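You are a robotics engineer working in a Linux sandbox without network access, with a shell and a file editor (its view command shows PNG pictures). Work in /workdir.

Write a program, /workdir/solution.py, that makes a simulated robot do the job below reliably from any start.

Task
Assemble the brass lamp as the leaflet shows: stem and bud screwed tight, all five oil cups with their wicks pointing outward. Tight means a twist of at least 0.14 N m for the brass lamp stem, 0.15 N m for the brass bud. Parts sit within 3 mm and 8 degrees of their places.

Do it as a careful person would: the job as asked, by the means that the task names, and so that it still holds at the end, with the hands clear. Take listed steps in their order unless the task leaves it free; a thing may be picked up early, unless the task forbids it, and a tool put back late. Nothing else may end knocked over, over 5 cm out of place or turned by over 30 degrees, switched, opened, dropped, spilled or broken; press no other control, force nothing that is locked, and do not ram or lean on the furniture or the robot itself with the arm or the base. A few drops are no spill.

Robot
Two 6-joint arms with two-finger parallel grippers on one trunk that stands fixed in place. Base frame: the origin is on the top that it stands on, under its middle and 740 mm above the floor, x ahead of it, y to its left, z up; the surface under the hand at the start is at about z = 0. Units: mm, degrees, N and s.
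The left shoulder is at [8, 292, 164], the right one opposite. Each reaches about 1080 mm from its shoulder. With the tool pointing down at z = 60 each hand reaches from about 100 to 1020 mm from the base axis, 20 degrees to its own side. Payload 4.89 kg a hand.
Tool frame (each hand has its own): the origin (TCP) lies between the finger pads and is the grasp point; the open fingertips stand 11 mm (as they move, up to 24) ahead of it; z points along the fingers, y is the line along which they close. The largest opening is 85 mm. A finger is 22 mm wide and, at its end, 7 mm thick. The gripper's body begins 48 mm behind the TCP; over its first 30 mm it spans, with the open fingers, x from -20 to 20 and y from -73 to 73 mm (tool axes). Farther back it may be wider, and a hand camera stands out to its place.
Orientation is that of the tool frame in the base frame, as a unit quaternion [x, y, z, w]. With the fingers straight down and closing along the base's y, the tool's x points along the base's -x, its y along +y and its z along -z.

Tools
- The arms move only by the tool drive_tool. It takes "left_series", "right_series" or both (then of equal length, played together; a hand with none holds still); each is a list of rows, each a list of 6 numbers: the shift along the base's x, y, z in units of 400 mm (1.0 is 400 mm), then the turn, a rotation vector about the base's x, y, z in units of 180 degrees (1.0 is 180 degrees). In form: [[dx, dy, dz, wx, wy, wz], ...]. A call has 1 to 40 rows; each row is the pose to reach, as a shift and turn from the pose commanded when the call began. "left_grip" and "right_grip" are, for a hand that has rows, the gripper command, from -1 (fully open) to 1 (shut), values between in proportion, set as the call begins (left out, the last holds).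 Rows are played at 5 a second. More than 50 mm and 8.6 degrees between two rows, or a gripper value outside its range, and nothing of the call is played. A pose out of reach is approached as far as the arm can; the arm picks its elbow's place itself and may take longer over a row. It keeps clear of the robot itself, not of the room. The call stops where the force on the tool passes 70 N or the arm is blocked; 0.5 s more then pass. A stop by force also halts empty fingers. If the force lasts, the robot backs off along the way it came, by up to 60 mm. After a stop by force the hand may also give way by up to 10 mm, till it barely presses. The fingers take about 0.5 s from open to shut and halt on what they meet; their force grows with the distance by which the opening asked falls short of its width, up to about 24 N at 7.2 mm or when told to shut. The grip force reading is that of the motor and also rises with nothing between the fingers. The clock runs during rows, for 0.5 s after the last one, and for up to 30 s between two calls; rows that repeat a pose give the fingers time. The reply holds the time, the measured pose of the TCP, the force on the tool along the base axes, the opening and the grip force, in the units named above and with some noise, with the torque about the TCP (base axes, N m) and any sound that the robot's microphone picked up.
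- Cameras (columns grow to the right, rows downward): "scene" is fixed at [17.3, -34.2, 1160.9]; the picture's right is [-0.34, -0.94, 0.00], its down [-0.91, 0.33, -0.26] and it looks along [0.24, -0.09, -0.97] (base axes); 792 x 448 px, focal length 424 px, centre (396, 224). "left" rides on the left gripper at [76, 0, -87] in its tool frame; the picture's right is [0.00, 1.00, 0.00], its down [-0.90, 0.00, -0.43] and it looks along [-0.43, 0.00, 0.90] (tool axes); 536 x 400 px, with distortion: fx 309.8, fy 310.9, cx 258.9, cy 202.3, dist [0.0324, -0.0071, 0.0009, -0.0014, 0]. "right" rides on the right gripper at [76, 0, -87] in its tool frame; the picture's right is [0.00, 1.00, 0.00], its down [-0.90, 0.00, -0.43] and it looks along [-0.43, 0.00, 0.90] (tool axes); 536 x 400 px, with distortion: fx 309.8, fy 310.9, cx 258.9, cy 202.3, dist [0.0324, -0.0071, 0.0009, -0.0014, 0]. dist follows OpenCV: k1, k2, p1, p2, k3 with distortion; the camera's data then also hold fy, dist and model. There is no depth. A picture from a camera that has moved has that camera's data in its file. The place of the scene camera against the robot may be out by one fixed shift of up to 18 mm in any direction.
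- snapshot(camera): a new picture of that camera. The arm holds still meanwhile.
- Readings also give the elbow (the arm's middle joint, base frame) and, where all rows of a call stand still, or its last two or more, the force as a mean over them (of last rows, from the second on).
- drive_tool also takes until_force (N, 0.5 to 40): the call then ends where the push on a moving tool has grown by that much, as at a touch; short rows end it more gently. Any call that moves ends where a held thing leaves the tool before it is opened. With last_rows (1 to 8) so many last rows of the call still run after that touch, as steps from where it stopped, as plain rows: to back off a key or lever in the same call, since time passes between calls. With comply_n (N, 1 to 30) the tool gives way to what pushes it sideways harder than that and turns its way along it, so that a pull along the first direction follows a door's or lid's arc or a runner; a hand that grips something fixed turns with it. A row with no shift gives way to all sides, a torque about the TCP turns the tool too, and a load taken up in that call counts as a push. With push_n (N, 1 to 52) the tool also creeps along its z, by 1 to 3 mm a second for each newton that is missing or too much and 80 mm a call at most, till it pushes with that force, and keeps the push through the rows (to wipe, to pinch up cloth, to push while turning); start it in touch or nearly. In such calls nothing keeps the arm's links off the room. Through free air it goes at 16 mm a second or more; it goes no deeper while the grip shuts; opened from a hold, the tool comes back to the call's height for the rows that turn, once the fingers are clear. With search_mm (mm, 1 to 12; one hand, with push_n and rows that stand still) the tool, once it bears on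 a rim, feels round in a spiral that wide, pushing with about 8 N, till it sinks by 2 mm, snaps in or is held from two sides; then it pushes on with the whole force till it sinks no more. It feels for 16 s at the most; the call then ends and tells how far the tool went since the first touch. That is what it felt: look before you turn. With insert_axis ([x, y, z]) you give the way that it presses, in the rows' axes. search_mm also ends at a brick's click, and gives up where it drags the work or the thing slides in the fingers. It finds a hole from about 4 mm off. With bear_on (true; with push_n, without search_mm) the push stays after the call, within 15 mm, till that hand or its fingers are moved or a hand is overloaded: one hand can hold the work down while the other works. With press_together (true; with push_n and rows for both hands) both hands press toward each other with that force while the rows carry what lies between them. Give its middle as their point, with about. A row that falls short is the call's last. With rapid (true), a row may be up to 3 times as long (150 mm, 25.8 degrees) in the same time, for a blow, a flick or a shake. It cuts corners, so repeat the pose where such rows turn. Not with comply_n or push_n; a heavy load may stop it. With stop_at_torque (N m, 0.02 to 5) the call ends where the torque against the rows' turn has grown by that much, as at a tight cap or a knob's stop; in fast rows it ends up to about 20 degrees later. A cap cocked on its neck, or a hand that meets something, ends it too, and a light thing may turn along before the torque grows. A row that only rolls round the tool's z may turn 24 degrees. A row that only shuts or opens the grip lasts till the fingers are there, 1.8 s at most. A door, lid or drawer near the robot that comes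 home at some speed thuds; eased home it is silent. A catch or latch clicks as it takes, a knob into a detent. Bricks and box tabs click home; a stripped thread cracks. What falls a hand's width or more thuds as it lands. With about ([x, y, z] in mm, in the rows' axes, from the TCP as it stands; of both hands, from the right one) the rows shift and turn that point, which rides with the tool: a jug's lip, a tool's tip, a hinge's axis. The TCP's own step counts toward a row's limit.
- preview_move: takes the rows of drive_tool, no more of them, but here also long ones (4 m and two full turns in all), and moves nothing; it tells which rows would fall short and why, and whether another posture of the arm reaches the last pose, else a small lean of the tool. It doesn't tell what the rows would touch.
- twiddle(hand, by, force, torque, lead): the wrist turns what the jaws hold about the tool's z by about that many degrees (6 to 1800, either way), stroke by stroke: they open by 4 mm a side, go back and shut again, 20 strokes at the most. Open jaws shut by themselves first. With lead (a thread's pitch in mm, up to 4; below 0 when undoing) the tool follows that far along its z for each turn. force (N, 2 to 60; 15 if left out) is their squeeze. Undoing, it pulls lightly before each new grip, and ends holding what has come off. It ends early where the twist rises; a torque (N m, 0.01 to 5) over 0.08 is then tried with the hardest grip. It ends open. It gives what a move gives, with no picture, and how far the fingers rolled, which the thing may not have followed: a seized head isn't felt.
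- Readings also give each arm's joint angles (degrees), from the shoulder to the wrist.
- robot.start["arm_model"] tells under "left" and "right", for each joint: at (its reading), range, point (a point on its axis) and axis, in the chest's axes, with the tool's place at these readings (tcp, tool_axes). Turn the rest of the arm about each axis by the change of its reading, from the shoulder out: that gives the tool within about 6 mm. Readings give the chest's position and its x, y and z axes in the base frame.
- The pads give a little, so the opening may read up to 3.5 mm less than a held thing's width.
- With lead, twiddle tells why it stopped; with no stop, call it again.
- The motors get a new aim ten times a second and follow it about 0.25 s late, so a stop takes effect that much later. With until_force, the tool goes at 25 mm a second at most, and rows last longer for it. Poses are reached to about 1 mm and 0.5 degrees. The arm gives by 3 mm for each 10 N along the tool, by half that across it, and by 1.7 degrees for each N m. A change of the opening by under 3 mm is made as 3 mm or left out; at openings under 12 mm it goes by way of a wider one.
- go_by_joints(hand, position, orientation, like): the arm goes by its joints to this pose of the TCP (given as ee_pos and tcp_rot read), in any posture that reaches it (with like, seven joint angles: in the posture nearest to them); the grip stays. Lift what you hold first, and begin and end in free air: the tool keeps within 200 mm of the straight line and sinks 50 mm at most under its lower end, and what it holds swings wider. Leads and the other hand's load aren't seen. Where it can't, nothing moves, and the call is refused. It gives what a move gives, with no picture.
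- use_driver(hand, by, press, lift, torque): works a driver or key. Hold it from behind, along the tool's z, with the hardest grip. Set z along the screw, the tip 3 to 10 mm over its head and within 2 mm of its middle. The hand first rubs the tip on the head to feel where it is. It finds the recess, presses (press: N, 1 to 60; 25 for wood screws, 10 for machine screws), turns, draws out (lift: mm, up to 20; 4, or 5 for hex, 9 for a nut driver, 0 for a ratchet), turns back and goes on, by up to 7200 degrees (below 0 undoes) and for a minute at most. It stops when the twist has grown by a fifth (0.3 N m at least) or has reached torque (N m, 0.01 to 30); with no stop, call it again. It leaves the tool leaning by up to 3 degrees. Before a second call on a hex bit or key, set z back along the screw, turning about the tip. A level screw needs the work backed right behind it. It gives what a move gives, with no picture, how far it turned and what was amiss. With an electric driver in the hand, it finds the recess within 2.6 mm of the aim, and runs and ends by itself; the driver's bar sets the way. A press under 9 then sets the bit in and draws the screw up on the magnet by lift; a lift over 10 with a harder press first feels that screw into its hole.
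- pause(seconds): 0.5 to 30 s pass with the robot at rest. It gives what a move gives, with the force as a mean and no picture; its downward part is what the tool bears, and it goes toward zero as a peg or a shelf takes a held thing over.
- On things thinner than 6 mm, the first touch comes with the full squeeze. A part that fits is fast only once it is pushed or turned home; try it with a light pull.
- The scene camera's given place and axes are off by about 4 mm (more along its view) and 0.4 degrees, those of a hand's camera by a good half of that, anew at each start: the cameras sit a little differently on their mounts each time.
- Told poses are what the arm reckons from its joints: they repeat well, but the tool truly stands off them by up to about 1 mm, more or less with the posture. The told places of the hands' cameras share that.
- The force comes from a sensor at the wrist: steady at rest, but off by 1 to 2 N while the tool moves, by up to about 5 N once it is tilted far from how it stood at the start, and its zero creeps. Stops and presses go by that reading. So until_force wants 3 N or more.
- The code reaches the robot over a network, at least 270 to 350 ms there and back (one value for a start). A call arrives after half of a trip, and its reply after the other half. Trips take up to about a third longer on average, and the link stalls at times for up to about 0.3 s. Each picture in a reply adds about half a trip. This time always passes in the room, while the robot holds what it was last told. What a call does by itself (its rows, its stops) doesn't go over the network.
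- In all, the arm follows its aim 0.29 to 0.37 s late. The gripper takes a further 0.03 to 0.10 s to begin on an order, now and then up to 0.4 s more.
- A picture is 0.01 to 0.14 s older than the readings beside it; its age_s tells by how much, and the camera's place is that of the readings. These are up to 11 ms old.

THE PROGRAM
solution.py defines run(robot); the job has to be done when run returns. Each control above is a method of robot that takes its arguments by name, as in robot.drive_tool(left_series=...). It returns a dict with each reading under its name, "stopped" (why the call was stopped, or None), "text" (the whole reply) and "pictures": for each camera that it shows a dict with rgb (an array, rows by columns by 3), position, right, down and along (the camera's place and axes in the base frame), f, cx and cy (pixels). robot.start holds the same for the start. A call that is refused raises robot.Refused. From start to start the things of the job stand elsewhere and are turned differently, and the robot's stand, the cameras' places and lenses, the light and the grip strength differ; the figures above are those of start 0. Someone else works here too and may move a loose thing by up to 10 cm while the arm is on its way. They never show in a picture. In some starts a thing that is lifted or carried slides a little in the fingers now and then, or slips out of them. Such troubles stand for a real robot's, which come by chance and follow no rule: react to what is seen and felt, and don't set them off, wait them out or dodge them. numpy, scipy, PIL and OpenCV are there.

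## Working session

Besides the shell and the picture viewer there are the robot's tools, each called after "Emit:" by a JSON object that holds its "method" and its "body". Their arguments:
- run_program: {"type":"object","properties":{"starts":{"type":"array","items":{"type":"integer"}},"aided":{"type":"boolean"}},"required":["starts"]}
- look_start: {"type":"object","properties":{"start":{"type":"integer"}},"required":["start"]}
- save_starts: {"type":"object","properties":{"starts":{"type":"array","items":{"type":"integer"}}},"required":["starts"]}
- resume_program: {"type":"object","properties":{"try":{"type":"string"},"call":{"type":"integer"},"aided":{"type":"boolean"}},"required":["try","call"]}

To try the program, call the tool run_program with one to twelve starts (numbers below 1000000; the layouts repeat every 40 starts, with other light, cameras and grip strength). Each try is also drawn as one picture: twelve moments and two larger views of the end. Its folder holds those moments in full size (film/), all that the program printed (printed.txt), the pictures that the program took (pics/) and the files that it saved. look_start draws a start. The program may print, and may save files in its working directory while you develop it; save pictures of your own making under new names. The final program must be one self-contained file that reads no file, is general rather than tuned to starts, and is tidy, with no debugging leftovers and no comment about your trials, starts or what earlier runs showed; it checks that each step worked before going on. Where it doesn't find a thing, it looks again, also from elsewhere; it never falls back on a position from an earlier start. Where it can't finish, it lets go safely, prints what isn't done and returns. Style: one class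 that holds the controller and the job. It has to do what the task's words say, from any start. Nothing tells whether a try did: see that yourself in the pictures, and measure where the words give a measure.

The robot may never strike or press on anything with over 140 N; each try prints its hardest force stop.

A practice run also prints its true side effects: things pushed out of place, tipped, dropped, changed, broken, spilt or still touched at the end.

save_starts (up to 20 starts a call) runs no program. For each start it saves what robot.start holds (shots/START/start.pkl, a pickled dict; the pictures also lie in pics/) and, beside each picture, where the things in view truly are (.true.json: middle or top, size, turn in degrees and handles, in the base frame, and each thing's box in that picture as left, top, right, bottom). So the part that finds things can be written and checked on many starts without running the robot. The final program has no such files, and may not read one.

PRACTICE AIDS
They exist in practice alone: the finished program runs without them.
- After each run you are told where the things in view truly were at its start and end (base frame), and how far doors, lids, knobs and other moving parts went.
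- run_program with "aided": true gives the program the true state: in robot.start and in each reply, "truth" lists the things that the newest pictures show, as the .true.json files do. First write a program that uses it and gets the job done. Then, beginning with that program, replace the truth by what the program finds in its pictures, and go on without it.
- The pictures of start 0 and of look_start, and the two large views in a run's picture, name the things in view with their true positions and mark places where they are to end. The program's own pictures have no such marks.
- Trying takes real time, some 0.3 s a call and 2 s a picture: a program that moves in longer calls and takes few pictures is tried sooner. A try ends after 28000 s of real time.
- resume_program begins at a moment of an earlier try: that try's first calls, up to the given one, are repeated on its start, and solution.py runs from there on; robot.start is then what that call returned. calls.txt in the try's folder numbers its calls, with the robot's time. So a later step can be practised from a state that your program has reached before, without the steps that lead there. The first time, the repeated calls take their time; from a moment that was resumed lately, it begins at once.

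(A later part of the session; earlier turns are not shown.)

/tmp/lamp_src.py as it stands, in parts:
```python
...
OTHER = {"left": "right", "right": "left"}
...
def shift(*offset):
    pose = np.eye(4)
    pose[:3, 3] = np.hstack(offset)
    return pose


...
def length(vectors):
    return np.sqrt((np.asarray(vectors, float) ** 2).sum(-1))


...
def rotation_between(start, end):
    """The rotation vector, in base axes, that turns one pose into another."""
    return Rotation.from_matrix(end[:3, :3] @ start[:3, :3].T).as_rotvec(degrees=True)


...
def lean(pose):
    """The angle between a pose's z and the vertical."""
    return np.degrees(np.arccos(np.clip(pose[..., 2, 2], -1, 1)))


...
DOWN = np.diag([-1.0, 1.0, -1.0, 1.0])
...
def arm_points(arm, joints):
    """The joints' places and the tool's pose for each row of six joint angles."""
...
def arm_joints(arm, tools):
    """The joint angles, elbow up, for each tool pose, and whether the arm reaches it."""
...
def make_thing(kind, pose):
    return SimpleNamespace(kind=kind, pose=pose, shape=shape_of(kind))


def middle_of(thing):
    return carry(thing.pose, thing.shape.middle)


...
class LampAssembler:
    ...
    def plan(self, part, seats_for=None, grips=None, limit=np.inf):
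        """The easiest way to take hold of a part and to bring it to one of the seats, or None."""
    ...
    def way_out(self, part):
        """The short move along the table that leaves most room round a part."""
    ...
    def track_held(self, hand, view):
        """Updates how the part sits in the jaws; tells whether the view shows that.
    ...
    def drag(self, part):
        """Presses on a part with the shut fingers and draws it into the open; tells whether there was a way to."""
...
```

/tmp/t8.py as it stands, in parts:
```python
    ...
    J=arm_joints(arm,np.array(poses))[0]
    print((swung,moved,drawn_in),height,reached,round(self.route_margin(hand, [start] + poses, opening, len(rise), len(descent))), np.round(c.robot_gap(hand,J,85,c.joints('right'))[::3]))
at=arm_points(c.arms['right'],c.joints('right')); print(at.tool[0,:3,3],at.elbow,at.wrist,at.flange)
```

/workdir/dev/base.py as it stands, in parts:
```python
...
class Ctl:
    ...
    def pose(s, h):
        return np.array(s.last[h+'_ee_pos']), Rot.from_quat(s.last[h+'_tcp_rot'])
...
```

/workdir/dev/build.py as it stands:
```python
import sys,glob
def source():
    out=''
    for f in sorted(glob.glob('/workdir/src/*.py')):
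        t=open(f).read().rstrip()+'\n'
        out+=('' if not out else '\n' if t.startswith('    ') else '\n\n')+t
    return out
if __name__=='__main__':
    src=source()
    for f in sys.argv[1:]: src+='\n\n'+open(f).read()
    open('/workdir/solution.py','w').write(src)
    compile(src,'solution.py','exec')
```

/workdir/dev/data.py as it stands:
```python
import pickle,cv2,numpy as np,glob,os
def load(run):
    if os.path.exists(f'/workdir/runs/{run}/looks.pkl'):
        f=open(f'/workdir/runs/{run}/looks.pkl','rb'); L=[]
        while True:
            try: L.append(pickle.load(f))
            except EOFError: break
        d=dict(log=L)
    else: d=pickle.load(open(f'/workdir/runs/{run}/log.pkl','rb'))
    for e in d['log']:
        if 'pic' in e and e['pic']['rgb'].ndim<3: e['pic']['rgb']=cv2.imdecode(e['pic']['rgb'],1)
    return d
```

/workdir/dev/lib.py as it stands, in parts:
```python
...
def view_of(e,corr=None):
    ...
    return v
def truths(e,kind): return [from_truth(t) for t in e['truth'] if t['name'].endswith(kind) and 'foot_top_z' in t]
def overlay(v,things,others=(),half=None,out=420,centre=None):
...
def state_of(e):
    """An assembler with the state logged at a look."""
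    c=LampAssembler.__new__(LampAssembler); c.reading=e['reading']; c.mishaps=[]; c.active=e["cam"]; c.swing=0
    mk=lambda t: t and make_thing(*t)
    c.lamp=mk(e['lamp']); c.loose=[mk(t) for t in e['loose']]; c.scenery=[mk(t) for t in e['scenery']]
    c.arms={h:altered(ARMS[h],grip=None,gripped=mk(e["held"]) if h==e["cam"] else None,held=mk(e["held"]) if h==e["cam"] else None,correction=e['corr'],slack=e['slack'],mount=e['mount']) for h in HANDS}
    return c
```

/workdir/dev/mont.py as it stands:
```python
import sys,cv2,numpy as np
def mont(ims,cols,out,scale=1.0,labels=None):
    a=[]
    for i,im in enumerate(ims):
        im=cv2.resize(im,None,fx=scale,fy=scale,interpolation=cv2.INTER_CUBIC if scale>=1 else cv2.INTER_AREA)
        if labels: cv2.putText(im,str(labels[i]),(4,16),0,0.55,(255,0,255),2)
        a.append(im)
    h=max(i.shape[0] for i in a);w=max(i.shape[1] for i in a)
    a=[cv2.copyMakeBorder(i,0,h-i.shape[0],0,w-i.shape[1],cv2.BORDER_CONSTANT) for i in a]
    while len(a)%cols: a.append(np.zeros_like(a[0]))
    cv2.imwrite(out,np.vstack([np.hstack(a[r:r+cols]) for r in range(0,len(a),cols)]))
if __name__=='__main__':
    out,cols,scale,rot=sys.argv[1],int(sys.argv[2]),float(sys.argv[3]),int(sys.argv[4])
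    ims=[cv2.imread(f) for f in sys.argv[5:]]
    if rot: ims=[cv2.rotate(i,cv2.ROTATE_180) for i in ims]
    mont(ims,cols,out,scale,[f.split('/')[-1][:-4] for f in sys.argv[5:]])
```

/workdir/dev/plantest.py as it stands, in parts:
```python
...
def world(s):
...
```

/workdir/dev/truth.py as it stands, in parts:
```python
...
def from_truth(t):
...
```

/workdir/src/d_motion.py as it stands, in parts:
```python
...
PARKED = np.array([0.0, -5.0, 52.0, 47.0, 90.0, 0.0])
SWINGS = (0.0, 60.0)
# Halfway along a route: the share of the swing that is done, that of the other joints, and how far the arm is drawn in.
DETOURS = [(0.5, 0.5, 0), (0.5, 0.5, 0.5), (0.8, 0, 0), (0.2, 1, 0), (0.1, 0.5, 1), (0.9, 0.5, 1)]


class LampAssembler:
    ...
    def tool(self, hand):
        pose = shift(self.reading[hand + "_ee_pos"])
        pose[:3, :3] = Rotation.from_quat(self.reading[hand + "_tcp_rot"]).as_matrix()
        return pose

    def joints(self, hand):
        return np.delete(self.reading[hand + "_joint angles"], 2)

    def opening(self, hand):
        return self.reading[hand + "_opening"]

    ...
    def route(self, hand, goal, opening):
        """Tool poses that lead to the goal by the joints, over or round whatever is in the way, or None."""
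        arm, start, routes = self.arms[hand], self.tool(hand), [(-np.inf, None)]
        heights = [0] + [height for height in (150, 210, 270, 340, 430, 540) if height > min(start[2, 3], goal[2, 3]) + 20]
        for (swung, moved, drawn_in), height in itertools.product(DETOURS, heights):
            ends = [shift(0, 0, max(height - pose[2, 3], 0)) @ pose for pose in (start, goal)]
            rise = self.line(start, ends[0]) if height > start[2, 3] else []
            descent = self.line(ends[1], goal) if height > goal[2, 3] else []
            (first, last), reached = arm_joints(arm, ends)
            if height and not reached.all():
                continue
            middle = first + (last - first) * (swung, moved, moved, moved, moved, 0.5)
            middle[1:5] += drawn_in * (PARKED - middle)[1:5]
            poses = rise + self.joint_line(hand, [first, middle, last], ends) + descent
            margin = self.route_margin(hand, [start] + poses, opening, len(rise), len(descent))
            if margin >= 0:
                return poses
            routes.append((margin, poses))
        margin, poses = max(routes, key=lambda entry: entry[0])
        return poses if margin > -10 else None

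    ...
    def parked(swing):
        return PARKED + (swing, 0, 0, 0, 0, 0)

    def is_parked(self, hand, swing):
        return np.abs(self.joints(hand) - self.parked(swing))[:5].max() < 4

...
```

```bash
cd /workdir && sed -i 's/,round(self.route_margin/,np.round(self.route_margin/' /tmp/t8.py && python3 /tmp/t8.py
```

```text
[ 410.7 -330.3  221.3] [409.75 286.   612.63] [82.12]
(0.5, 0.5, 0) 0 [ True  True] -44.0 [ 47.  -0.  59. 168. 188. 180. 178.]
(0.5, 0.5, 0) 270 [ True  True] -69.0 [ 60. -27.   7. 108. 194. 183. 178.]
(0.5, 0.5, 0) 340 [ True  True] -105.0 [ 47. -49.  -3.  92. 186. 183. 178.]
(0.5, 0.5, 0) 430 [False  True] -inf [ 45. -13. -45.  33. 136. 189. 179. 179.]
(0.5, 0.5, 0) 540 [False  True] -inf [ 47. -13. -28. -25.  22. 143. 191. 180. 179.]
(0.5, 0.5, 0.5) 0 [ True  True] -55.0 [ 36.  -6.  60. 151. 196. 181. 179.]
(0.5, 0.5, 0.5) 270 [ True  True] -81.0 [ 60. -36.  27. 109. 201. 185. 178.]
(0.5, 0.5, 0.5) 340 [ True  True] -99.0 [ 47. -46.  -1.  91. 193. 186. 178.]
(0.5, 0.5, 0.5) 430 [False  True] -inf [ 45. -13. -36.  31. 142. 194. 179.]
(0.5, 0.5, 0.5) 540 [False  True] -inf [ 47. -13. -28. -20.  37. 149. 194. 179.]
(0.8, 0, 0) 0 [ True  True] -2070.0 [ 69.  68. 124. 197. 186. 179. 178. 178. 178. 178. 178.]
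(0.8, 0, 0) 270 [ True  True] -2029.0 [ 60.  21.  35. 122. 193. 183. 178. 178. 178. 178. 178. 178.]
(0.8, 0, 0) 340 [ True  True] -2022.0 [ 47. -41. -47.  67. 181. 186. 179. 178. 178. 178. 178.]
(0.8, 0, 0) 430 [False  True] -inf [ 45. -13. -46. -14. 109. 193. 183. 178. 178. 178. 178. 179.]
(0.8, 0, 0) 540 [False  True] -inf [ 47. -13. -28. -37.  -1.  97. 194. 183. 178. 178. 178. 178.]
(0.2, 1, 0) 0 [ True  True] -55.0 [ 57. -13.  33.  94. 180. 152. 195. 178.]
(0.2, 1, 0) 270 [ True  True] -61.0 [ 60. -19.  12.  65. 147. 171. 173. 188. 178.]
(0.2, 1, 0) 340 [ True  True] -70.0 [ 47. -25.  11.  76. 174. 154. 197. 178.]
(0.2, 1, 0) 430 [False  True] -inf [ 45. -13. -30.  28. 133. 157. 196. 181. 179.]
(0.2, 1, 0) 540 [False  True] -inf [ 47. -13. -28. -17.  57. 166. 152. 197. 178.]
(0.1, 0.5, 1) 0 [ True  True] -43.0 [ 59.  -1.  44.  99. 176. 123. 196. 182. 179.]
(0.1, 0.5, 1) 270 [ True  True] -51.0 [ 60.  -8.  10.  69. 143. 141. 173. 188. 178.]
(0.1, 0.5, 1) 340 [ True  True] -64.0 [ 47. -19.  22.  81. 171. 126. 196. 182. 179.]
(0.1, 0.5, 1) 430 [False  True] -inf [ 45. -13. -34.   0.  99. 147. 146. 195. 178.]
(0.1, 0.5, 1) 540 [False  True] -inf [ 47. -13. -28. -23.  24. 124. 133. 169. 188. 178.]
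(0.9, 0.5, 1) 0 [ True  True] -43.0 [ 42.  -1.  67. 161. 192. 182. 178.]
(0.9, 0.5, 1) 270 [ True  True] -72.0 [ 60. -30.  11. 108. 177. 186. 179. 179.]
(0.9, 0.5, 1) 340 [ True  True] -105.0 [ 47. -46.  -0.  92. 162. 189. 179. 179.]
(0.9, 0.5, 1) 430 [False  True] -inf [ 45. -13. -42.   4. 106. 195. 182. 178.]
(0.9, 0.5, 1) 540 [False  True] -inf [ 47. -13. -28. -18.  23. 143. 191. 180. 179.]
[ 409.28 -286.    613.13] [[  23.06 -413.    587.28]] [[ 309.28 -286.    855.13]] [[ 409.28 -286.    855.13]]
```

```bash
cd /workdir && python3 - <<'EOF'
import re
p='src/d_motion.py'; s=open(p).read()
s=s.replace('''# Halfway along a route: the share of the swing that is done, that of the other joints, and how far the arm is drawn in.
DETOURS = [(0.5, 0.5, 0), (0.5, 0.5, 0.5), (0.8, 0, 0), (0.2, 1, 0), (0.1, 0.5, 1), (0.9, 0.5, 1)]
''','''# Ways to bend a route: at what share of its length, and by what shift of the tool there.
DETOURS = [(0.5, 0 * X)] + [(share, size * way) for size in (90, 180) for share in (0.5, 0.25, 0.75) for way in (-X, Z, -Z, X, Y, -Y)]
''')
s=s.replace('''        for (swung, moved, drawn_in), height in itertools.product(DETOURS, heights):''','''        for (share, bend), height in itertools.product(DETOURS, heights):''')
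s=s.replace('''            middle = first + (last - first) * (swung, moved, moved, moved, moved, 0.5)
            middle[1:5] += drawn_in * (PARKED - middle)[1:5]
''','''            middle = arm_joints(arm, shift(bend) @ arm_points(arm, first + share * (last - first)).tool)[0][0]
''')
open(p,'w').write(s)
EOF
cat > /tmp/t9.py <<'EOF'
exec(open('/workdir/dev/lib.py').read())
# all pairs: from each logged look to park and back
n=0;bad=0;tt=[]
for run in ('019_start3','019_start9','019_start22','019_start28'):
    L=load(run)['log']
    for i,e in enumerate(L):
        c=state_of(e); h=e['cam']
        for sw in SWINGS:
            if sw and not c.is_parked(OTHER[h],0): continue
            j=c.parked(sw); j[5]=np.clip(c.joints(h)[5],-100,100)
            t=time.time(); r=c.route(h,arm_points(c.arms[h],j).tool[0],c.opening(h)); tt.append(time.time()-t); n+=1
            if r is None or tt[-1]>0.5: print(run,i,h,sw,np.round(c.tool(h)[:3,3]),r and len(r),'%.1fs'%tt[-1])
            break
print(n,np.mean(tt))
EOF
python3 /tmp/t9.py
```

```text
019_start3 31 left 0.0 [ 218. -453.  222.] 24 0.8s
019_start22 31 left 0.0 [ 218. -452.  222.] 24 0.9s
019_start28 31 left 0.0 [ 220. -452.  223.] 24 0.9s
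462 0.028442526792551017
```

```bash
cd /workdir && cat > /tmp/t10.py <<'EOF'
exec(open('/workdir/dev/lib.py').read())
for run in ('019_start3','019_start22','019_start9'):
    L=load(run)['log']; out=[]
    for i,e in enumerate(L):
        if not e['held']: continue
        kind=e['held'][0]; c=state_of(e); h=e['cam']
        if e['tag']=='bring': gripped=make_thing(kind,e['held'][1]); nominal=e['held'][1]
        c.arms[h].gripped=gripped
        v=view_of(e,e['corr']); t0=time.time(); ok=c.track_held(h,v); gripped=c.arms[h].gripped
        W=make_thing(kind,v.tool@c.arms[h].held.pose)
        ts=[t for t in e['truth'] if t['name'].endswith(kind) and 'foot_top_z' in t]
        t=min(ts,key=lambda t: length(np.subtract(t['centre'],middle_of(W))))
        err=W.pose[:3,3]-from_truth(t).pose[:3,3] if t['tilt']<3 else None
        print(run[-2:],i,kind,ok,'d',np.round(c.arms[h].held.pose[:3,3]-nominal[:3,3],1),'rot %.1f'%length(rotation_between(nominal,c.arms[h].held.pose)),'err',err if err is None else np.round(err,1),'%.1fs'%(time.time()-t0))
EOF
python3 /tmp/t10.py | awk 'NR%1==0' | cut -c1-110 | head -90
```

```text
t3 17 stem True d [-0.4 -0.9  0. ] rot 0.3 err [-0.5  0.1  0. ] 0.0s
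t3 18 stem True d [-0.4 -0.9 -0. ] rot 0.4 err [ 0.6 -0.6  0.4] 0.0s
t3 19 stem True d [-0.5 -0.9 -0. ] rot 0.4 err [0.4 0.4 0.8] 0.0s
t3 58 bracket True d [-0.4  0.8 -0.1] rot 0.1 err [-0.1  0.4  0.5] 0.0s
t3 59 bracket True d [-0.4  0.8 -0. ] rot 0.1 err [0.8 0.4 0.9] 0.1s
t3 60 bracket True d [-0.4  0.8 -0. ] rot 0.1 err [0.5 0.8 0.4] 0.1s
t3 66 bud True d [-0.4  0.7 -0.2] rot 0.4 err [ 0.7 -0.1 -0.2] 0.0s
t3 67 bud True d [-0.4  0.1 -0.3] rot 0.2 err [-0.6  0.1 -0.1] 0.4s
t3 68 bud True d [0.1 0.4 0.1] rot 0.2 err None 0.4s
t3 69 bud True d [-0.3  0.3 -0.2] rot 0.1 err None 0.4s
t3 70 bud True d [-0.4  0.5 -0.3] rot 0.2 err None 0.4s
t3 71 bud True d [-0.3  0.4 -0.3] rot 0.1 err None 0.4s
t3 72 bud True d [-0.3  0.5 -0.2] rot 0.2 err None 0.4s
t3 73 bud True d [-0.2  0.4 -0.1] rot 0.2 err None 0.4s
t3 74 bud True d [-0.4  0.3 -0.3] rot 0.1 err None 0.4s
t3 83 cup True d [0.4 1.  0.3] rot 0.5 err [-0.2  0.7 -0. ] 0.1s
t3 84 cup True d [0.3 0.9 0.3] rot 0.1 err [ 0.6 -0.2  0.7] 0.1s
t3 85 cup True d [0.3 0.9 0.3] rot 0.3 err [ 0.2 -0.   0.5] 0.1s
t3 91 cup True d [-0.6  0.3 -0.4] rot 0.8 err [1.  0.7 0.6] 0.0s
t3 92 cup True d [-0.5  0.3 -0.2] rot 0.5 err [0.6 0.7 0.3] 0.1s
t3 93 cup True d [-0.4  0.3 -0.2] rot 0.3 err [1.4 0.7 0.3] 0.1s
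t3 94 cup True d [-0.5  0.3 -0.2] rot 0.5 err [ 0.9  0.5 -0. ] 0.1s
t3 95 cup True d [-0.4  0.3 -0.2] rot 0.3 err [1.7 0.8 0.9] 0.1s
t3 96 cup True d [-0.5  0.3 -0.2] rot 0.6 err [1.  0.9 0.1] 0.1s
t3 97 cup True d [-0.5  0.3 -0.2] rot 0.4 err [0.9 0.9 0.1] 0.1s
t3 98 cup True d [-0.6  0.3 -0.2] rot 0.6 err [1.3 0.3 0.3] 0.1s
t3 99 cup True d [-0.5  0.3 -0.2] rot 0.5 err [1.1 0.6 0.1] 0.1s
t3 103 cup True d [-0.3  0.9 -0.3] rot 0.5 err [0.6 0.8 0.1] 0.1s
t3 104 cup True d [-0.4  0.9 -0.3] rot 0.3 err [-0.4  0.7  1. ] 0.1s
t3 105 cup True d [-0.4  1.2 -0.3] rot 1.6 err [0.4 0.6 1. ] 0.6s
t3 111 cup True d [-0.3  0.8 -0.2] rot 0.2 err [ 1.1 -0.2  0.3] 0.0s
t3 112 cup True d [-0.3  0.8 -0.2] rot 0.1 err [ 0.8  0.3 -0.5] 0.1s
t3 113 cup True d [-0.3  0.8 -0.2] rot 0.1 err [-0.   0.9 -0.2] 0.1s
t3 122 cup True d [-0.2 -0.6 -0.2] rot 0.1 err [0.6 0.2 0.5] 0.0s
t3 123 cup True d [-0.2 -0.5 -0.2] rot 0.3 err [ 0.7 -0.8  0.9] 0.1s
t3 124 cup True d [-0.3 -0.5 -0.3] rot 0.1 err [0.5 0.2 1.4] 0.5s
t3 136 cup True d [ 0.1 -0.8  0. ] rot 0.2 err [ 0.5 -1.4 -0. ] 0.0s
t3 137 cup True d [ 0.1 -0.7  0. ] rot 0.5 err [0.4 0.1 0.2] 0.1s
t3 138 cup True d [ 0.1 -0.7  0.1] rot 0.5 err [0.  0.  1.2] 0.1s
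22 17 stem True d [ 0.2 -0.   0.1] rot 0.0 err [0.8 0.4 0.5] 0.0s
22 18 stem True d [ 0.2 -0.   0.1] rot 0.0 err [ 1.2 -1.   0.4] 0.0s
22 19 stem True d [ 0.2 -0.   0.1] rot 0.1 err [ 1.2 -0.3  0. ] 0.0s
22 47 bracket True d [-0.4 -0.1 -0.3] rot 0.3 err [ 0.3  0.2 -0.1] 0.0s
22 48 bracket True d [-0.5  0.   0.8] rot 5.7 err [ 0.6  0.1 -0.3] 0.9s
22 49 bracket True d [-0.5  0.   0.8] rot 5.7 err [-0.2  0.1  0.9] 0.1s
22 55 bud True d [-0.  -0.2  0.1] rot 0.5 err [ 1.6 -0.6  0.9] 0.0s
22 56 bud True d [ 0.1 -0.2  0.2] rot 0.4 err [ 0.9 -0.9  1.2] 0.0s
22 57 bud True d [ 0.1 -0.1  0.2] rot 0.4 err [-0.  -0.7  0.6] 0.0s
22 66 cup True d [0.7 0.2 0.5] rot 0.3 err [ 0.8 -1.   0.8] 0.0s
22 67 cup True d [0.6 0.3 0.5] rot 0.2 err [ 0.8 -0.6  0.5] 0.0s
22 68 cup True d [0.6 0.3 0.5] rot 0.2 err [ 0.2 -1.   0.6] 0.0s
22 74 cup True d [ 0.1  0.9 -0. ] rot 0.9 err [0.5 1.6 0.9] 0.0s
22 75 cup True d [ 0.1  0.8 -0. ] rot 1.1 err [0.8 1.3 0.9] 0.1s
22 76 cup True d [ 0.1  0.8 -0.1] rot 0.9 err [0.7 1.2 1.5] 0.1s
22 82 cup True d [0.5 1.  0.3] rot 0.4 err [-0.   0.6  0.2] 0.0s
22 83 cup True d [0.4 0.9 0.3] rot 0.3 err [-0.   0.4  0.7] 0.5s
22 84 cup True d [0.4 0.8 0.2] rot 0.2 err [0.7 0.  0.8] 0.5s
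22 105 cup True d [-0.5 -0.2 -0.4] rot 0.3 err [ 0.6 -0.9  0.1] 0.0s
22 106 cup True d [-0.4 -0.  -0.4] rot 0.3 err [ 2.  -1.5  0.7] 0.1s
22 107 cup True d [-0.6 -0.  -0.5] rot 0.2 err [ 2.  -1.5 -0.3] 0.5s
t9 17 stem True d [-0.6  0.1 -0.2] rot 0.4 err [0.4 0.5 1.3] 0.0s
t9 18 stem True d [-0.6  0.3 -0.2] rot 0.4 err [0.7 1.  0.8] 0.7s
t9 19 stem True d [-0.6  0.3 -0.2] rot 0.4 err [ 0.6 -0.1  1.2] 0.0s
t9 42 bracket True d [-0.1  0.2 -0. ] rot 0.2 err [-0.4  0.2  0.4] 0.0s
t9 43 bracket True d [-0.1  0.2 -0. ] rot 0.2 err [0.3 0.8 0.6] 0.1s
t9 44 bracket True d [-0.1  0.2 -0. ] rot 0.2 err [-0.2  0.   1.1] 0.1s
t9 65 bud True d [-0.2  0.4 -0.1] rot 0.4 err [-0.6 -0.1 -0.5] 0.0s
```

```bash
cd /workdir && cat > /tmp/t11.py <<'EOF'
exec(open('/workdir/dev/plantest.py').read().split("if __name__")[0])
def dry(c,part):
    got=[]
    c.visit=lambda h,s,g,o: got.append((h,s,g)) 
    t=time.time(); c.drag(part)
    m=c.way_out(part)
    print('  move',np.round(m),got and (got[0][0],got[0][1],np.round(got[0][2][:3,3]),'tilt %.0f'%lean(got[0][2]@DOWN)),'%.1fs'%(time.time()-t))
    part.pose=shift(m)@part.pose
    pl=c.plan(part,c.lamp_seats,limit=120) or c.plan(part,c.table_seats)
    print('  then',pl and (round(pl.cost),pl.seats_for.__name__))
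L=load('019_start9')['log']; c=state_of(L[-1]); dry(c,c.loose[0])
for s in (15,24,7,8,36,22,23,39,2,35):
    for rep in range(3):
        c=world(s); c.lamp=make_thing((('foot',0),('stem',0),('bracket',0),('bud',0)),c.lamp.pose); c.loose=[p for p in c.loose if p.kind=='cup']
        for p in c.loose:
            if lean(p.pose)>5 and not (c.plan(p,c.lamp_seats,limit=120) or c.plan(p,c.table_seats)):
                print(s,np.round(middle_of(p)),'axis',np.round(p.pose[:3,2],1)); dry(c,p)
EOF
python3 /tmp/t11.py
```

```text
  move [-10.  17.   0.] ('right', np.int64(0), array([462., -96.,  96.]), 'tilt 0') 0.1s
  then (34, 'lamp_seats')
15 [ 303. -176.   13.] axis [0.5 0.5 0.7]
  move [ 5. 30.  0.] ('left', np.int64(0), array([ 326., -182.,  101.]), 'tilt 15') 0.1s
  then (91, 'lamp_seats')
24 [ 365. -223.   13.] axis [-0.6  0.4  0.7]
  move [-5. 30.  0.] ('left', np.int64(0), array([ 381., -220.,  101.]), 'tilt 15') 0.1s
  then (36, 'lamp_seats')
24 [ 367. -223.   13.] axis [0.5 0.5 0.7]
  move [-5. 30.  0.] ('left', np.int64(0), array([ 372., -218.,  104.]), 'tilt 0') 0.1s
  then (28, 'lamp_seats')
8 [ 164. -334.   13.] axis [-0.1 -0.7  0.7]
  move [-15.  26.   0.] ('left', np.int64(1), array([ 181., -329.,  101.]), 'tilt 15') 0.1s
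  then (89, 'table_seats')
8 [ 163. -331.   14.] axis [-0.4  0.6  0.7]
  move [-15.  26.   0.] ('left', np.int64(1), array([ 178., -314.,  101.]), 'tilt 15') 0.1s
  then (59, 'lamp_seats')
22 [ 179. -473.   14.] axis [-0.7 -0.2  0.7]
  move [-15. -26.   0.] ('right', np.int64(0), array([ 215., -475.,   93.]), 'tilt 30') 0.0s
  then (151, 'table_seats')
22 [ 180. -471.   14.] axis [-0.6  0.4  0.7]
  move [-15. -26.   0.] ('right', np.int64(0), array([ 216., -468.,   93.]), 'tilt 30') 0.1s
  then (86, 'table_seats')
22 [ 179. -473.   14.] axis [-0.7 -0.3  0.7]
  move [-15. -26.   0.] ('right', np.int64(0), array([ 215., -475.,   93.]), 'tilt 30') 0.0s
  then (134, 'table_seats')
23 [390. -63.  13.] axis [-0.7  0.   0.7]
  move [ 5. 30.  0.] ('left', np.int64(0), array([384., -63., 104.]), 'tilt 0') 0.1s
  then (35, 'lamp_seats')
23 [ 457. -307.   14.] axis [ 0.3 -0.7  0.7]
  move [30.  0.  0.] ('left', np.int64(0), array([ 459., -313.,  104.]), 'tilt 0') 0.1s
  then (22, 'lamp_seats')
35 [ 495. -384.   14.] axis [0.3 0.6 0.7]
  move [30.  0.  0.] ('right', np.int64(0), array([ 498., -378.,  104.]), 'tilt 0') 0.1s
  then (19, 'lamp_seats')
```

```bash
cd /workdir && python3 dev/build.py dev/trace.py && cp -r src dev/src_v2 && pgrep -fa mon | head -3; df -h /workdir | tail -1; du -sh runs
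```

```text
2419 [kdamond.0]
/dev/vda        252G  2.2G   80G   3% /
597M	runs
```

Emit:
{"method": "run_program", "body": {"starts": [9,22,28,15,24,8], "aided": true}}

```text
start 9: the program ran to its end; ended at 1087 s after 343 calls; force stops 0; side effects: none; picture: runs/020_start9/film.png
truly, at the start (base frame, mm): brass lamp foot middle [293.0, -15.0, 24.0], turned -82.0 degrees; five-armed brass bracket middle [369.0, 220.0, 33.0], turned -86.0 degrees; brass oil cup middle [262.0, -164.0, 9.0], turned -155.0 degrees; brass oil cup middle [127.0, -107.0, 15.0], turned -173.0 degrees; brass oil cup middle [324.0, -293.0, 24.0], turned -87.0 degrees; brass oil cup middle [454.0, 38.0, 15.0], turned -16.0 degrees; brass oil cup middle [443.0, -117.0, 15.0], turned 59.0 degrees; brass lamp stem middle [250.0, 142.0, 80.0], turned -86.0 degrees; brass bud middle [243.0, 252.0, 42.0], turned -86.0 degrees; brass lamp leaflet middle [604.0, 7.0, 133.0], turned -90.0 degrees; stem board middle [330.0, 218.0, 16.0], turned -86.0 degrees; oil cup board middle [330.0, -313.0, 10.0], turned -87.0 degrees
truly, at the end (base frame, mm): brass lamp foot middle [292.0, -14.0, 24.0], turned -88.0 degrees; five-armed brass bracket middle [285.0, -14.0, 134.0], turned -90.0 degrees; brass oil cup middle [269.0, 55.0, 145.0], turned -161.0 degrees; brass oil cup middle [350.0, 29.0, 145.0], turned 127.0 degrees; brass oil cup middle [219.0, -14.0, 145.0], turned -90.0 degrees; brass oil cup middle [270.0, -84.0, 145.0], turned -18.0 degrees; brass oil cup middle [350.0, -57.0, 145.0], turned 54.0 degrees; brass lamp stem middle [292.0, -14.0, 96.0], turned -123.0 degrees; brass bud middle [292.0, -14.0, 169.0], turned -127.0 degrees
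The lamp is assembled.
cpu 124 s, 401 MB, 103 looks

start 22: the program ran to its end; ended at 1112 s after 337 calls; force stops 0; side effects: none; picture: runs/020_start22/film.png
truly, at the start (base frame, mm): brass lamp foot middle [268.0, -150.0, 24.0], turned -110.0 degrees; five-armed brass bracket middle [341.0, 200.0, 33.0], turned -82.0 degrees; brass oil cup middle [439.0, -228.0, 15.0], turned 42.0 degrees; brass oil cup middle [181.0, -472.0, 14.0], turned 137.0 degrees; brass oil cup middle [328.0, -394.0, 24.0], turned -89.0 degrees; brass oil cup middle [51.0, -240.0, 15.0], turned -61.0 degrees; brass oil cup middle [491.0, -441.0, 15.0], turned -69.0 degrees; brass lamp stem middle [228.0, 113.0, 80.0], turned -82.0 degrees; brass bud middle [212.0, 222.0, 42.0], turned -82.0 degrees; brass lamp leaflet middle [598.0, -114.0, 133.0], turned -89.0 degrees; oil cup board middle [333.0, -414.0, 10.0], turned -89.0 degrees; stem board middle [302.0, 194.0, 16.0], turned -82.0 degrees
truly, at the end (base frame, mm): brass lamp foot middle [268.0, -150.0, 24.0], turned -116.0 degrees; five-armed brass bracket middle [262.0, -150.0, 134.0], turned -90.0 degrees; brass oil cup middle [327.0, -107.0, 145.0], turned 126.0 degrees; brass oil cup middle [246.0, -81.0, 145.0], turned -162.0 degrees; brass oil cup middle [245.0, -219.0, 145.0], turned -18.0 degrees; brass oil cup middle [195.0, -150.0, 145.0], turned -90.0 degrees; brass oil cup middle [327.0, -193.0, 145.0], turned 54.0 degrees; brass lamp stem middle [268.0, -150.0, 96.0], turned -29.0 degrees; brass bud middle [268.0, -150.0, 169.0], turned -63.0 degrees
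The lamp is assembled.
cpu 131 s, 402 MB, 107 looks

start 28: the program ran to its end; ended at 1089 s after 324 calls; force stops 0; side effects: none; picture: runs/020_start28/film.png
truly, at the start (base frame, mm): brass lamp foot middle [324.0, -155.0, 24.0], turned -111.0 degrees; five-armed brass bracket middle [364.0, 160.0, 33.0], turned -90.0 degrees; brass oil cup middle [32.0, -189.0, 15.0], turned 156.0 degrees; brass oil cup middle [161.0, -518.0, 9.0], turned -79.0 degrees; brass oil cup middle [326.0, -395.0, 24.0], turned -90.0 degrees; brass oil cup middle [554.0, -423.0, 15.0], turned 15.0 degrees; brass oil cup middle [307.0, -560.0, 14.0], turned 131.0 degrees; brass lamp stem middle [240.0, 91.0, 80.0], turned -90.0 degrees; brass bud middle [240.0, 201.0, 42.0], turned -90.0 degrees; brass lamp leaflet middle [598.0, -136.0, 133.0], turned -89.0 degrees; stem board middle [325.0, 160.0, 16.0], turned -90.0 degrees; oil cup board middle [330.0, -415.0, 10.0], turned -90.0 degrees
truly, at the end (base frame, mm): brass lamp foot middle [324.0, -154.0, 24.0], turned -112.0 degrees; five-armed brass bracket middle [318.0, -154.0, 134.0], turned -90.0 degrees; brass oil cup middle [383.0, -111.0, 145.0], turned 126.0 degrees; brass oil cup middle [302.0, -222.0, 145.0], turned -17.0 degrees; brass oil cup middle [302.0, -84.0, 145.0], turned -162.0 degrees; brass oil cup middle [383.0, -197.0, 145.0], turned 54.0 degrees; brass oil cup middle [252.0, -153.0, 145.0], turned -90.0 degrees; brass lamp stem middle [324.0, -154.0, 96.0], turned -56.0 degrees; brass bud middle [324.0, -154.0, 169.0], turned -137.0 degrees
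The lamp is assembled.
cpu 115 s, 396 MB, 94 looks

start 15: the program ran to its end; ended at 1152 s after 339 calls; force stops 0; side effects: none; picture: runs/020_start15/film.png
truly, at the start (base frame, mm): brass lamp foot middle [288.0, -30.0, 24.0], turned -92.0 degrees; five-armed brass bracket middle [343.0, 252.0, 33.0], turned -104.0 degrees; brass oil cup middle [149.0, -143.0, 15.0], turned -37.0 degrees; brass oil cup middle [302.0, -177.0, 9.0], turned -104.0 degrees; brass oil cup middle [326.0, -295.0, 24.0], turned -90.0 degrees; brass oil cup middle [400.0, -451.0, 9.0], turned -29.0 degrees; brass oil cup middle [411.0, -345.0, 24.0], turned -90.0 degrees; brass lamp stem middle [206.0, 214.0, 80.0], turned -104.0 degrees; brass bud middle [232.0, 321.0, 42.0], turned -104.0 degrees; brass lamp leaflet middle [615.0, 9.0, 133.0], turned -89.0 degrees; oil cup board middle [330.0, -315.0, 10.0], turned -90.0 degrees
truly, at the end (base frame, mm): brass lamp foot middle [287.0, -30.0, 24.0], turned -93.0 degrees; five-armed brass bracket middle [285.0, -24.0, 134.0], turned -162.0 degrees; brass oil cup middle [265.0, -99.0, 145.0], turned -18.0 degrees; brass oil cup middle [345.0, 13.0, 145.0], turned 128.0 degrees; brass oil cup middle [214.0, -30.0, 145.0], turned -90.0 degrees; brass oil cup middle [265.0, 39.0, 145.0], turned -159.0 degrees; brass oil cup middle [346.0, -72.0, 145.0], turned 54.0 degrees; brass lamp stem middle [287.0, -30.0, 96.0], turned -131.0 degrees; brass bud middle [287.0, -30.0, 169.0], turned -122.0 degrees
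The lamp is assembled.
cpu 166 s, 391 MB, 106 looks

start 24: the program ran to its end; ended at 1089 s after 336 calls; force stops 0; side effects: none; picture: runs/020_start24/film.png
truly, at the start (base frame, mm): brass lamp foot middle [311.0, -67.0, 24.0], turned -88.0 degrees; five-armed brass bracket middle [345.0, 235.0, 33.0], turned -77.0 degrees; brass oil cup middle [171.0, -355.0, 15.0], turned 13.0 degrees; brass oil cup middle [326.0, -346.0, 24.0], turned -89.0 degrees; brass oil cup middle [366.0, -224.0, 9.0], turned 160.0 degrees; brass oil cup middle [500.0, -442.0, 9.0], turned 106.0 degrees; brass bud middle [215.0, 246.0, 42.0], turned -77.0 degrees; brass lamp leaflet middle [601.0, -114.0, 133.0], turned -90.0 degrees; oil cup board middle [331.0, -366.0, 10.0], turned -89.0 degrees; stem board middle [307.0, 226.0, 16.0], turned -77.0 degrees
truly, at the end (base frame, mm): brass lamp foot middle [310.0, -66.0, 24.0], turned -88.0 degrees; five-armed brass bracket middle [303.0, -66.0, 134.0], turned -90.0 degrees; brass oil cup middle [368.0, -24.0, 145.0], turned 126.0 degrees; brass oil cup middle [368.0, -108.0, 145.0], turned 53.0 degrees; brass oil cup middle [287.0, -135.0, 145.0], turned -18.0 degrees; brass oil cup middle [287.0, 2.0, 145.0], turned -159.0 degrees; brass oil cup middle [236.0, -66.0, 145.0], turned -90.0 degrees; brass lamp stem middle [310.0, -66.0, 96.0], turned -77.0 degrees; brass bud middle [310.0, -66.0, 169.0], turned -1.0 degrees
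The lamp is assembled.
cpu 129 s, 405 MB, 106 looks

start 8: the program ran to its end; ended at 2231 s after 643 calls; force stops 0; side effects: none; picture: runs/020_start8/film.png
truly, at the start (base frame, mm): brass lamp foot middle [309.0, -15.0, 24.0], turned -77.0 degrees; five-armed brass bracket middle [344.0, 266.0, 33.0], turned -79.0 degrees; brass oil cup middle [330.0, -467.0, 9.0], turned -88.0 degrees; brass oil cup middle [164.0, -332.0, 9.0], turned -167.0 degrees; brass oil cup middle [321.0, -311.0, 24.0], turned -92.0 degrees; brass oil cup middle [128.0, -103.0, 15.0], turned 109.0 degrees; brass oil cup middle [599.0, -314.0, 15.0], turned -13.0 degrees; brass lamp stem middle [236.0, 173.0, 80.0], turned -79.0 degrees; brass bud middle [214.0, 280.0, 42.0], turned -79.0 degrees; brass lamp leaflet middle [609.0, -33.0, 133.0], turned -88.0 degrees; oil cup board middle [324.0, -331.0, 10.0], turned -92.0 degrees
truly, at the end (base frame, mm): brass lamp foot middle [309.0, -13.0, 24.0], turned -89.0 degrees; five-armed brass bracket middle [303.0, -13.0, 134.0], turned -91.0 degrees; brass oil cup middle [285.0, -82.0, 145.0], turned -18.0 degrees; brass oil cup middle [140.0, -352.0, 9.0], turned 153.0 degrees; brass oil cup middle [236.0, -12.0, 145.0], turned -91.0 degrees; brass oil cup middle [368.0, 28.0, 145.0], turned 127.0 degrees; brass oil cup middle [366.0, -57.0, 145.0], turned 53.0 degrees; brass lamp stem middle [309.0, -13.0, 96.0], turned -92.0 degrees; brass bud middle [309.0, -13.0, 169.0], turned -123.0 degrees
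Not done; still to go on the lamp: cup
cpu 211 s, 383 MB, 179 looks
```

```bash
cd /workdir; python3 dev/brief.py 020_start8 | sed -n 1,400p | cut -c1-125 | awk '$1>800' | head -150
```

```text
806 > track_held left, view
806 track_held = True
810 > track_held left, view
810 track_held = True
816 > track_held left, view
816 track_held = True
824 insert = True  touch 168.4
836 examine = cup[241.9 -12.3 130.4] L0.0 Y177.8 <err [1.4 -0.2 0.4] -1>
836 misfit: socket 2 aside 0.2 above 0.4 turned 1.1
836 mount = True
869 examine = cup[170.1 -345.4 2.4] L47.4 Y94.4 <truth [164.0, -332.0, 9.0] tilt 47>
869 misfit: socket 3 aside 292.7 above -127.8 turned 153.5
869 plan: None
869 plan: plan(left sw1 cost 156 pitch 30 w42 op51 table_seats)
869 > drag cup[170.1 -345.4 2.4] L47.4 Y94.4 <truth [164.0, -332.0, 9.0] tilt 47>
896 play (left, [11]) = False | [152.3, -300.3, 37.1] F [0.2, -1.6, 0.3] op 0.0  touch 50.5
898 drag = True
929 examine = None
955 examine = cup[599.9 -309.5 0.8] L0.0 Y-103.3 <err [-0.1 0.2 0.8] -0>
955 misfit: socket 4 aside 347.1 above -129.3 turned 66.1
955 plan: plan(right sw0 cost 2 pitch 0 w42 op58 lamp_seats)
973 > track_held right, view
973 track_held = True
978 > track_held right, view
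978 track_held = True
984 > track_held right, view
984 track_held = True
990 insert = True  touch 163.8
1002 examine = cup[361.9 -54.2 130. ] L0.0 Y-36.2 <err [-0.5 0.1 -0. ] 1>
1002 misfit: socket 4 aside 0.5 above -0.2 turned 0.8
1002 mount = True
1016 examine = cup[341.8 -462. 2.4] L47.0 Y160.7 <truth [330.0, -467.0, 9.0] tilt 47>
1016 misfit: socket 3 aside 388.2 above -127.7 turned 90.2
1016 plan: plan(right sw0 cost 28 pitch 30 w42 op58 lamp_seats)
1033 > track_held right, view
1033 track_held = True
1038 > track_held right, view
1038 track_held = True
1044 > track_held right, view
1044 track_held = True
1062 insert = True  touch 180.3 180.2 180.2 171.2
1075 examine = cup[286.4 -78. 130. ] L0.0 Y-107.8 <err [-0. -0.3 -0. ] 0>
1075 misfit: socket 3 aside 0.4 above 0.0 turned 1.1
1075 mount = True
1133 examine = cup[168.2 -349.7 0. ] L48.3 Y94.2 <truth [164.0, -336.0, 9.0] tilt 47>
1133 misfit: socket 1 aside 418.7 above -129.3 turned 48.9
1133 plan: None
1133 plan: None
1133 > drag cup[168.2 -349.7 0. ] L48.3 Y94.2 <truth [164.0, -336.0, 9.0] tilt 47>
1158 play (left, [11]) = False | [146.7, -300.0, 36.7] F [-0.4, -0.9, 0.3] op 0.0  touch 52.7
1161 drag = True
1192 examine = None
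1238 examine = cup[168.3 -349.5 -0.2] L47.6 Y94.1 <truth [164.0, -336.0, 9.0] tilt 47>
1238 misfit: socket 1 aside 418.5 above -129.6 turned 48.2
1238 plan: None
1238 plan: None
1238 > drag cup[168.3 -349.5 -0.2] L47.6 Y94.1 <truth [164.0, -336.0, 9.0] tilt 47>
1262 play (left, [11]) = False | [154.2, -306.1, 43.6] F [0.8, -1.4, 0.7] op 0.0  touch 59.1
1265 drag = True
1296 examine = cup[168.5 -336.3 8.1] L37.5 Y94.0 <truth [164.0, -336.0, 9.0] tilt 47>
1296 misfit: socket 1 aside 405.9 above -121.3 turned 38.3
1296 plan: plan(right sw0 cost 52 pitch 30 w42 op51 lamp_seats)
1315 reach_for = False
1315 pick = False
1334 examine = cup[168.3 -350. 1.9] L48.2 Y92.8 <truth [164.0, -336.0, 9.0] tilt 47>
1334 misfit: socket 1 aside 419.0 above -127.5 turned 48.8
1334 plan: None
1334 plan: None
1334 > drag cup[168.3 -350. 1.9] L48.2 Y92.8 <truth [164.0, -336.0, 9.0] tilt 47>
1359 play (left, [11]) = False | [149.0, -301.5, 36.8] F [0.0, -1.4, 0.9] op 0.0  touch 52.3
1362 drag = True
1393 examine = cup[168.2 -342. 16.9] L63.7 Y86.1 <truth [165.0, -337.0, 9.0] tilt 47>
1393 misfit: socket 1 aside 411.4 above -112.4 turned 64.2
1393 plan: plan(right sw0 cost 60 pitch -15 w42 op58 lamp_seats)
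1414 reach_for = False
1414 pick = False
1433 examine = cup[168.5 -350.8 1.8] L48.5 Y92.9 <truth [165.0, -337.0, 9.0] tilt 47>
1433 misfit: socket 1 aside 419.7 above -127.6 turned 49.1
1433 plan: None
1433 plan: None
1433 > drag cup[168.5 -350.8 1.8] L48.5 Y92.9 <truth [165.0, -337.0, 9.0] tilt 47>
1454 play (right, [11]) = False | [150.0, -302.0, 28.7] F [0.2, 0.1, -1.3] op 0.0  touch 45.5
1457 drag = True
1470 examine = None
1502 examine = cup[169.9 -353. 1.3] L47.2 Y91.9 <truth [165.0, -339.0, 9.0] tilt 47>
1502 misfit: socket 1 aside 421.4 above -128.1 turned 48.0
1502 plan: None
1502 plan: None
1502 > drag cup[169.9 -353. 1.3] L47.2 Y91.9 <truth [165.0, -339.0, 9.0] tilt 47>
1523 play (right, [11]) = False | [152.4, -306.6, 28.2] F [0.2, 0.2, -0.9] op 0.0  touch 44.6
1526 drag = True
1588 examine = cup[162.1 -357.6 1.3] L48.2 Y102.8 <truth [162.0, -343.0, 8.0] tilt 47>
1588 misfit: socket 1 aside 428.0 above -128.0 turned 49.1
1588 plan: None
1588 plan: None
1588 > drag cup[162.1 -357.6 1.3] L48.2 Y102.8 <truth [162.0, -343.0, 8.0] tilt 47>
1601 play (left, [11]) = False | [155.0, -312.1, 31.0] F [-0.1, -1.0, 0.9] op 0.0  touch 44.3
1604 drag = True
1622 examine = cup[154.2 -349.4 24.4] L77.3 Y37.4 <truth [149.0, -344.0, 9.0] tilt 47>
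1622 misfit: socket 1 aside 422.7 above -105.0 turned 82.5
1622 plan: None
1622 plan: plan(right sw0 cost 142 pitch -30 w42 op51 table_seats)
1622 > drag cup[154.2 -349.4 24.4] L77.3 Y37.4 <truth [149.0, -344.0, 9.0] tilt 47>
1648 play (right, [11]) = False | [140.8, -298.7, 25.8] F [-1.0, -2.4, 7.5] op 0.0  touch 41.5
1651 drag = True
1664 examine = None
1694 examine = cup[149.4 -358.6 -0.3] L45.8 Y61.3 <truth [149.0, -344.0, 9.0] tilt 47>
1694 misfit: socket 1 aside 432.9 above -129.7 turned 57.5
1694 plan: None
1694 plan: None
1694 > drag cup[149.4 -358.6 -0.3] L45.8 Y61.3 <truth [149.0, -344.0, 9.0] tilt 47>
1707 play (left, [11]) = False | [154.3, -308.5, 26.0] F [0.4, -0.4, 2.3] op 0.0  touch 41.0
1710 drag = True
1727 examine = cup[153.8 -350.8 35.8] L94.6 Y-9.4 <truth [149.0, -352.0, 9.0] tilt 47>
1727 misfit: socket 1 aside 424.1 above -93.5 turned 96.7
1727 plan: plan(right sw0 cost 114 pitch -30 w42 op51 lamp_seats)
1727 plan: None
1750 reach_for = False
1750 pick = False
1770 examine = cup[146.5 -364.8 2.1] L45.7 Y70.7 <truth [149.0, -352.0, 9.0] tilt 47>
1770 misfit: socket 1 aside 439.7 above -127.3 turned 55.0
1770 plan: None
1770 plan: plan(right sw0 cost 158 pitch 0 w42 op51 table_seats)
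1770 > drag cup[146.5 -364.8 2.1] L45.7 Y70.7 <truth [149.0, -352.0, 9.0] tilt 47>
1796 play (left, [11]) = False | [144.0, -312.8, 37.2] F [-0.7, -0.5, 1.1] op 0.0  touch 52.1
1799 drag = True
1830 examine = cup[148.8 -361. 24. ] L82.8 Y27.8 <truth [149.0, -353.0, 9.0] tilt 47>
1830 misfit: socket 1 aside 435.4 above -105.3 turned 87.8
1830 plan: plan(right sw0 cost 112 pitch -30 w42 op51 lamp_seats)
1830 plan: None
1850 reach_for = False
1850 pick = False
1870 examine = cup[146.5 -367.8 0.8] L47.5 Y71.1 <truth [149.0, -353.0, 9.0] tilt 47>
1870 misfit: socket 1 aside 442.5 above -128.6 turned 56.4
1870 plan: None
1870 plan: None
1870 > drag cup[146.5 -367.8 0.8] L47.5 Y71.1 <truth [149.0, -353.0, 9.0] tilt 47>
1890 play (right, [11]) = False | [156.9, -313.3, 30.3] F [-0.2, 0.0, -0.8] op 0.0  touch 46.3
1893 drag = True
1960 examine = cup[149.2 -369.2 1.5] L48.1 Y69.7 <truth [149.0, -355.0, 9.0] tilt 47>
1960 misfit: socket 1 aside 442.9 above -127.9 turned 56.9
1960 plan: None
1960 plan: None
1960 > drag cup[149.2 -369.2 1.5] L48.1 Y69.7 <truth [149.0, -355.0, 9.0] tilt 47>
1974 play (left, [11]) = False | [148.0, -320.2, 33.8] F [0.1, -0.4, 0.9] op 0.0  touch 49.4
1977 drag = True
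2008 examine = cup[150. -360.9 33.5] L89.7 Y-1.1 <truth [150.0, -357.0, 9.0] tilt 47>
2008 misfit: socket 1 aside 434.8 above -95.9 turned 93.6
2008 plan: plan(right sw0 cost 118 pitch -30 w42 op51 lamp_seats)
2008 plan: None
```

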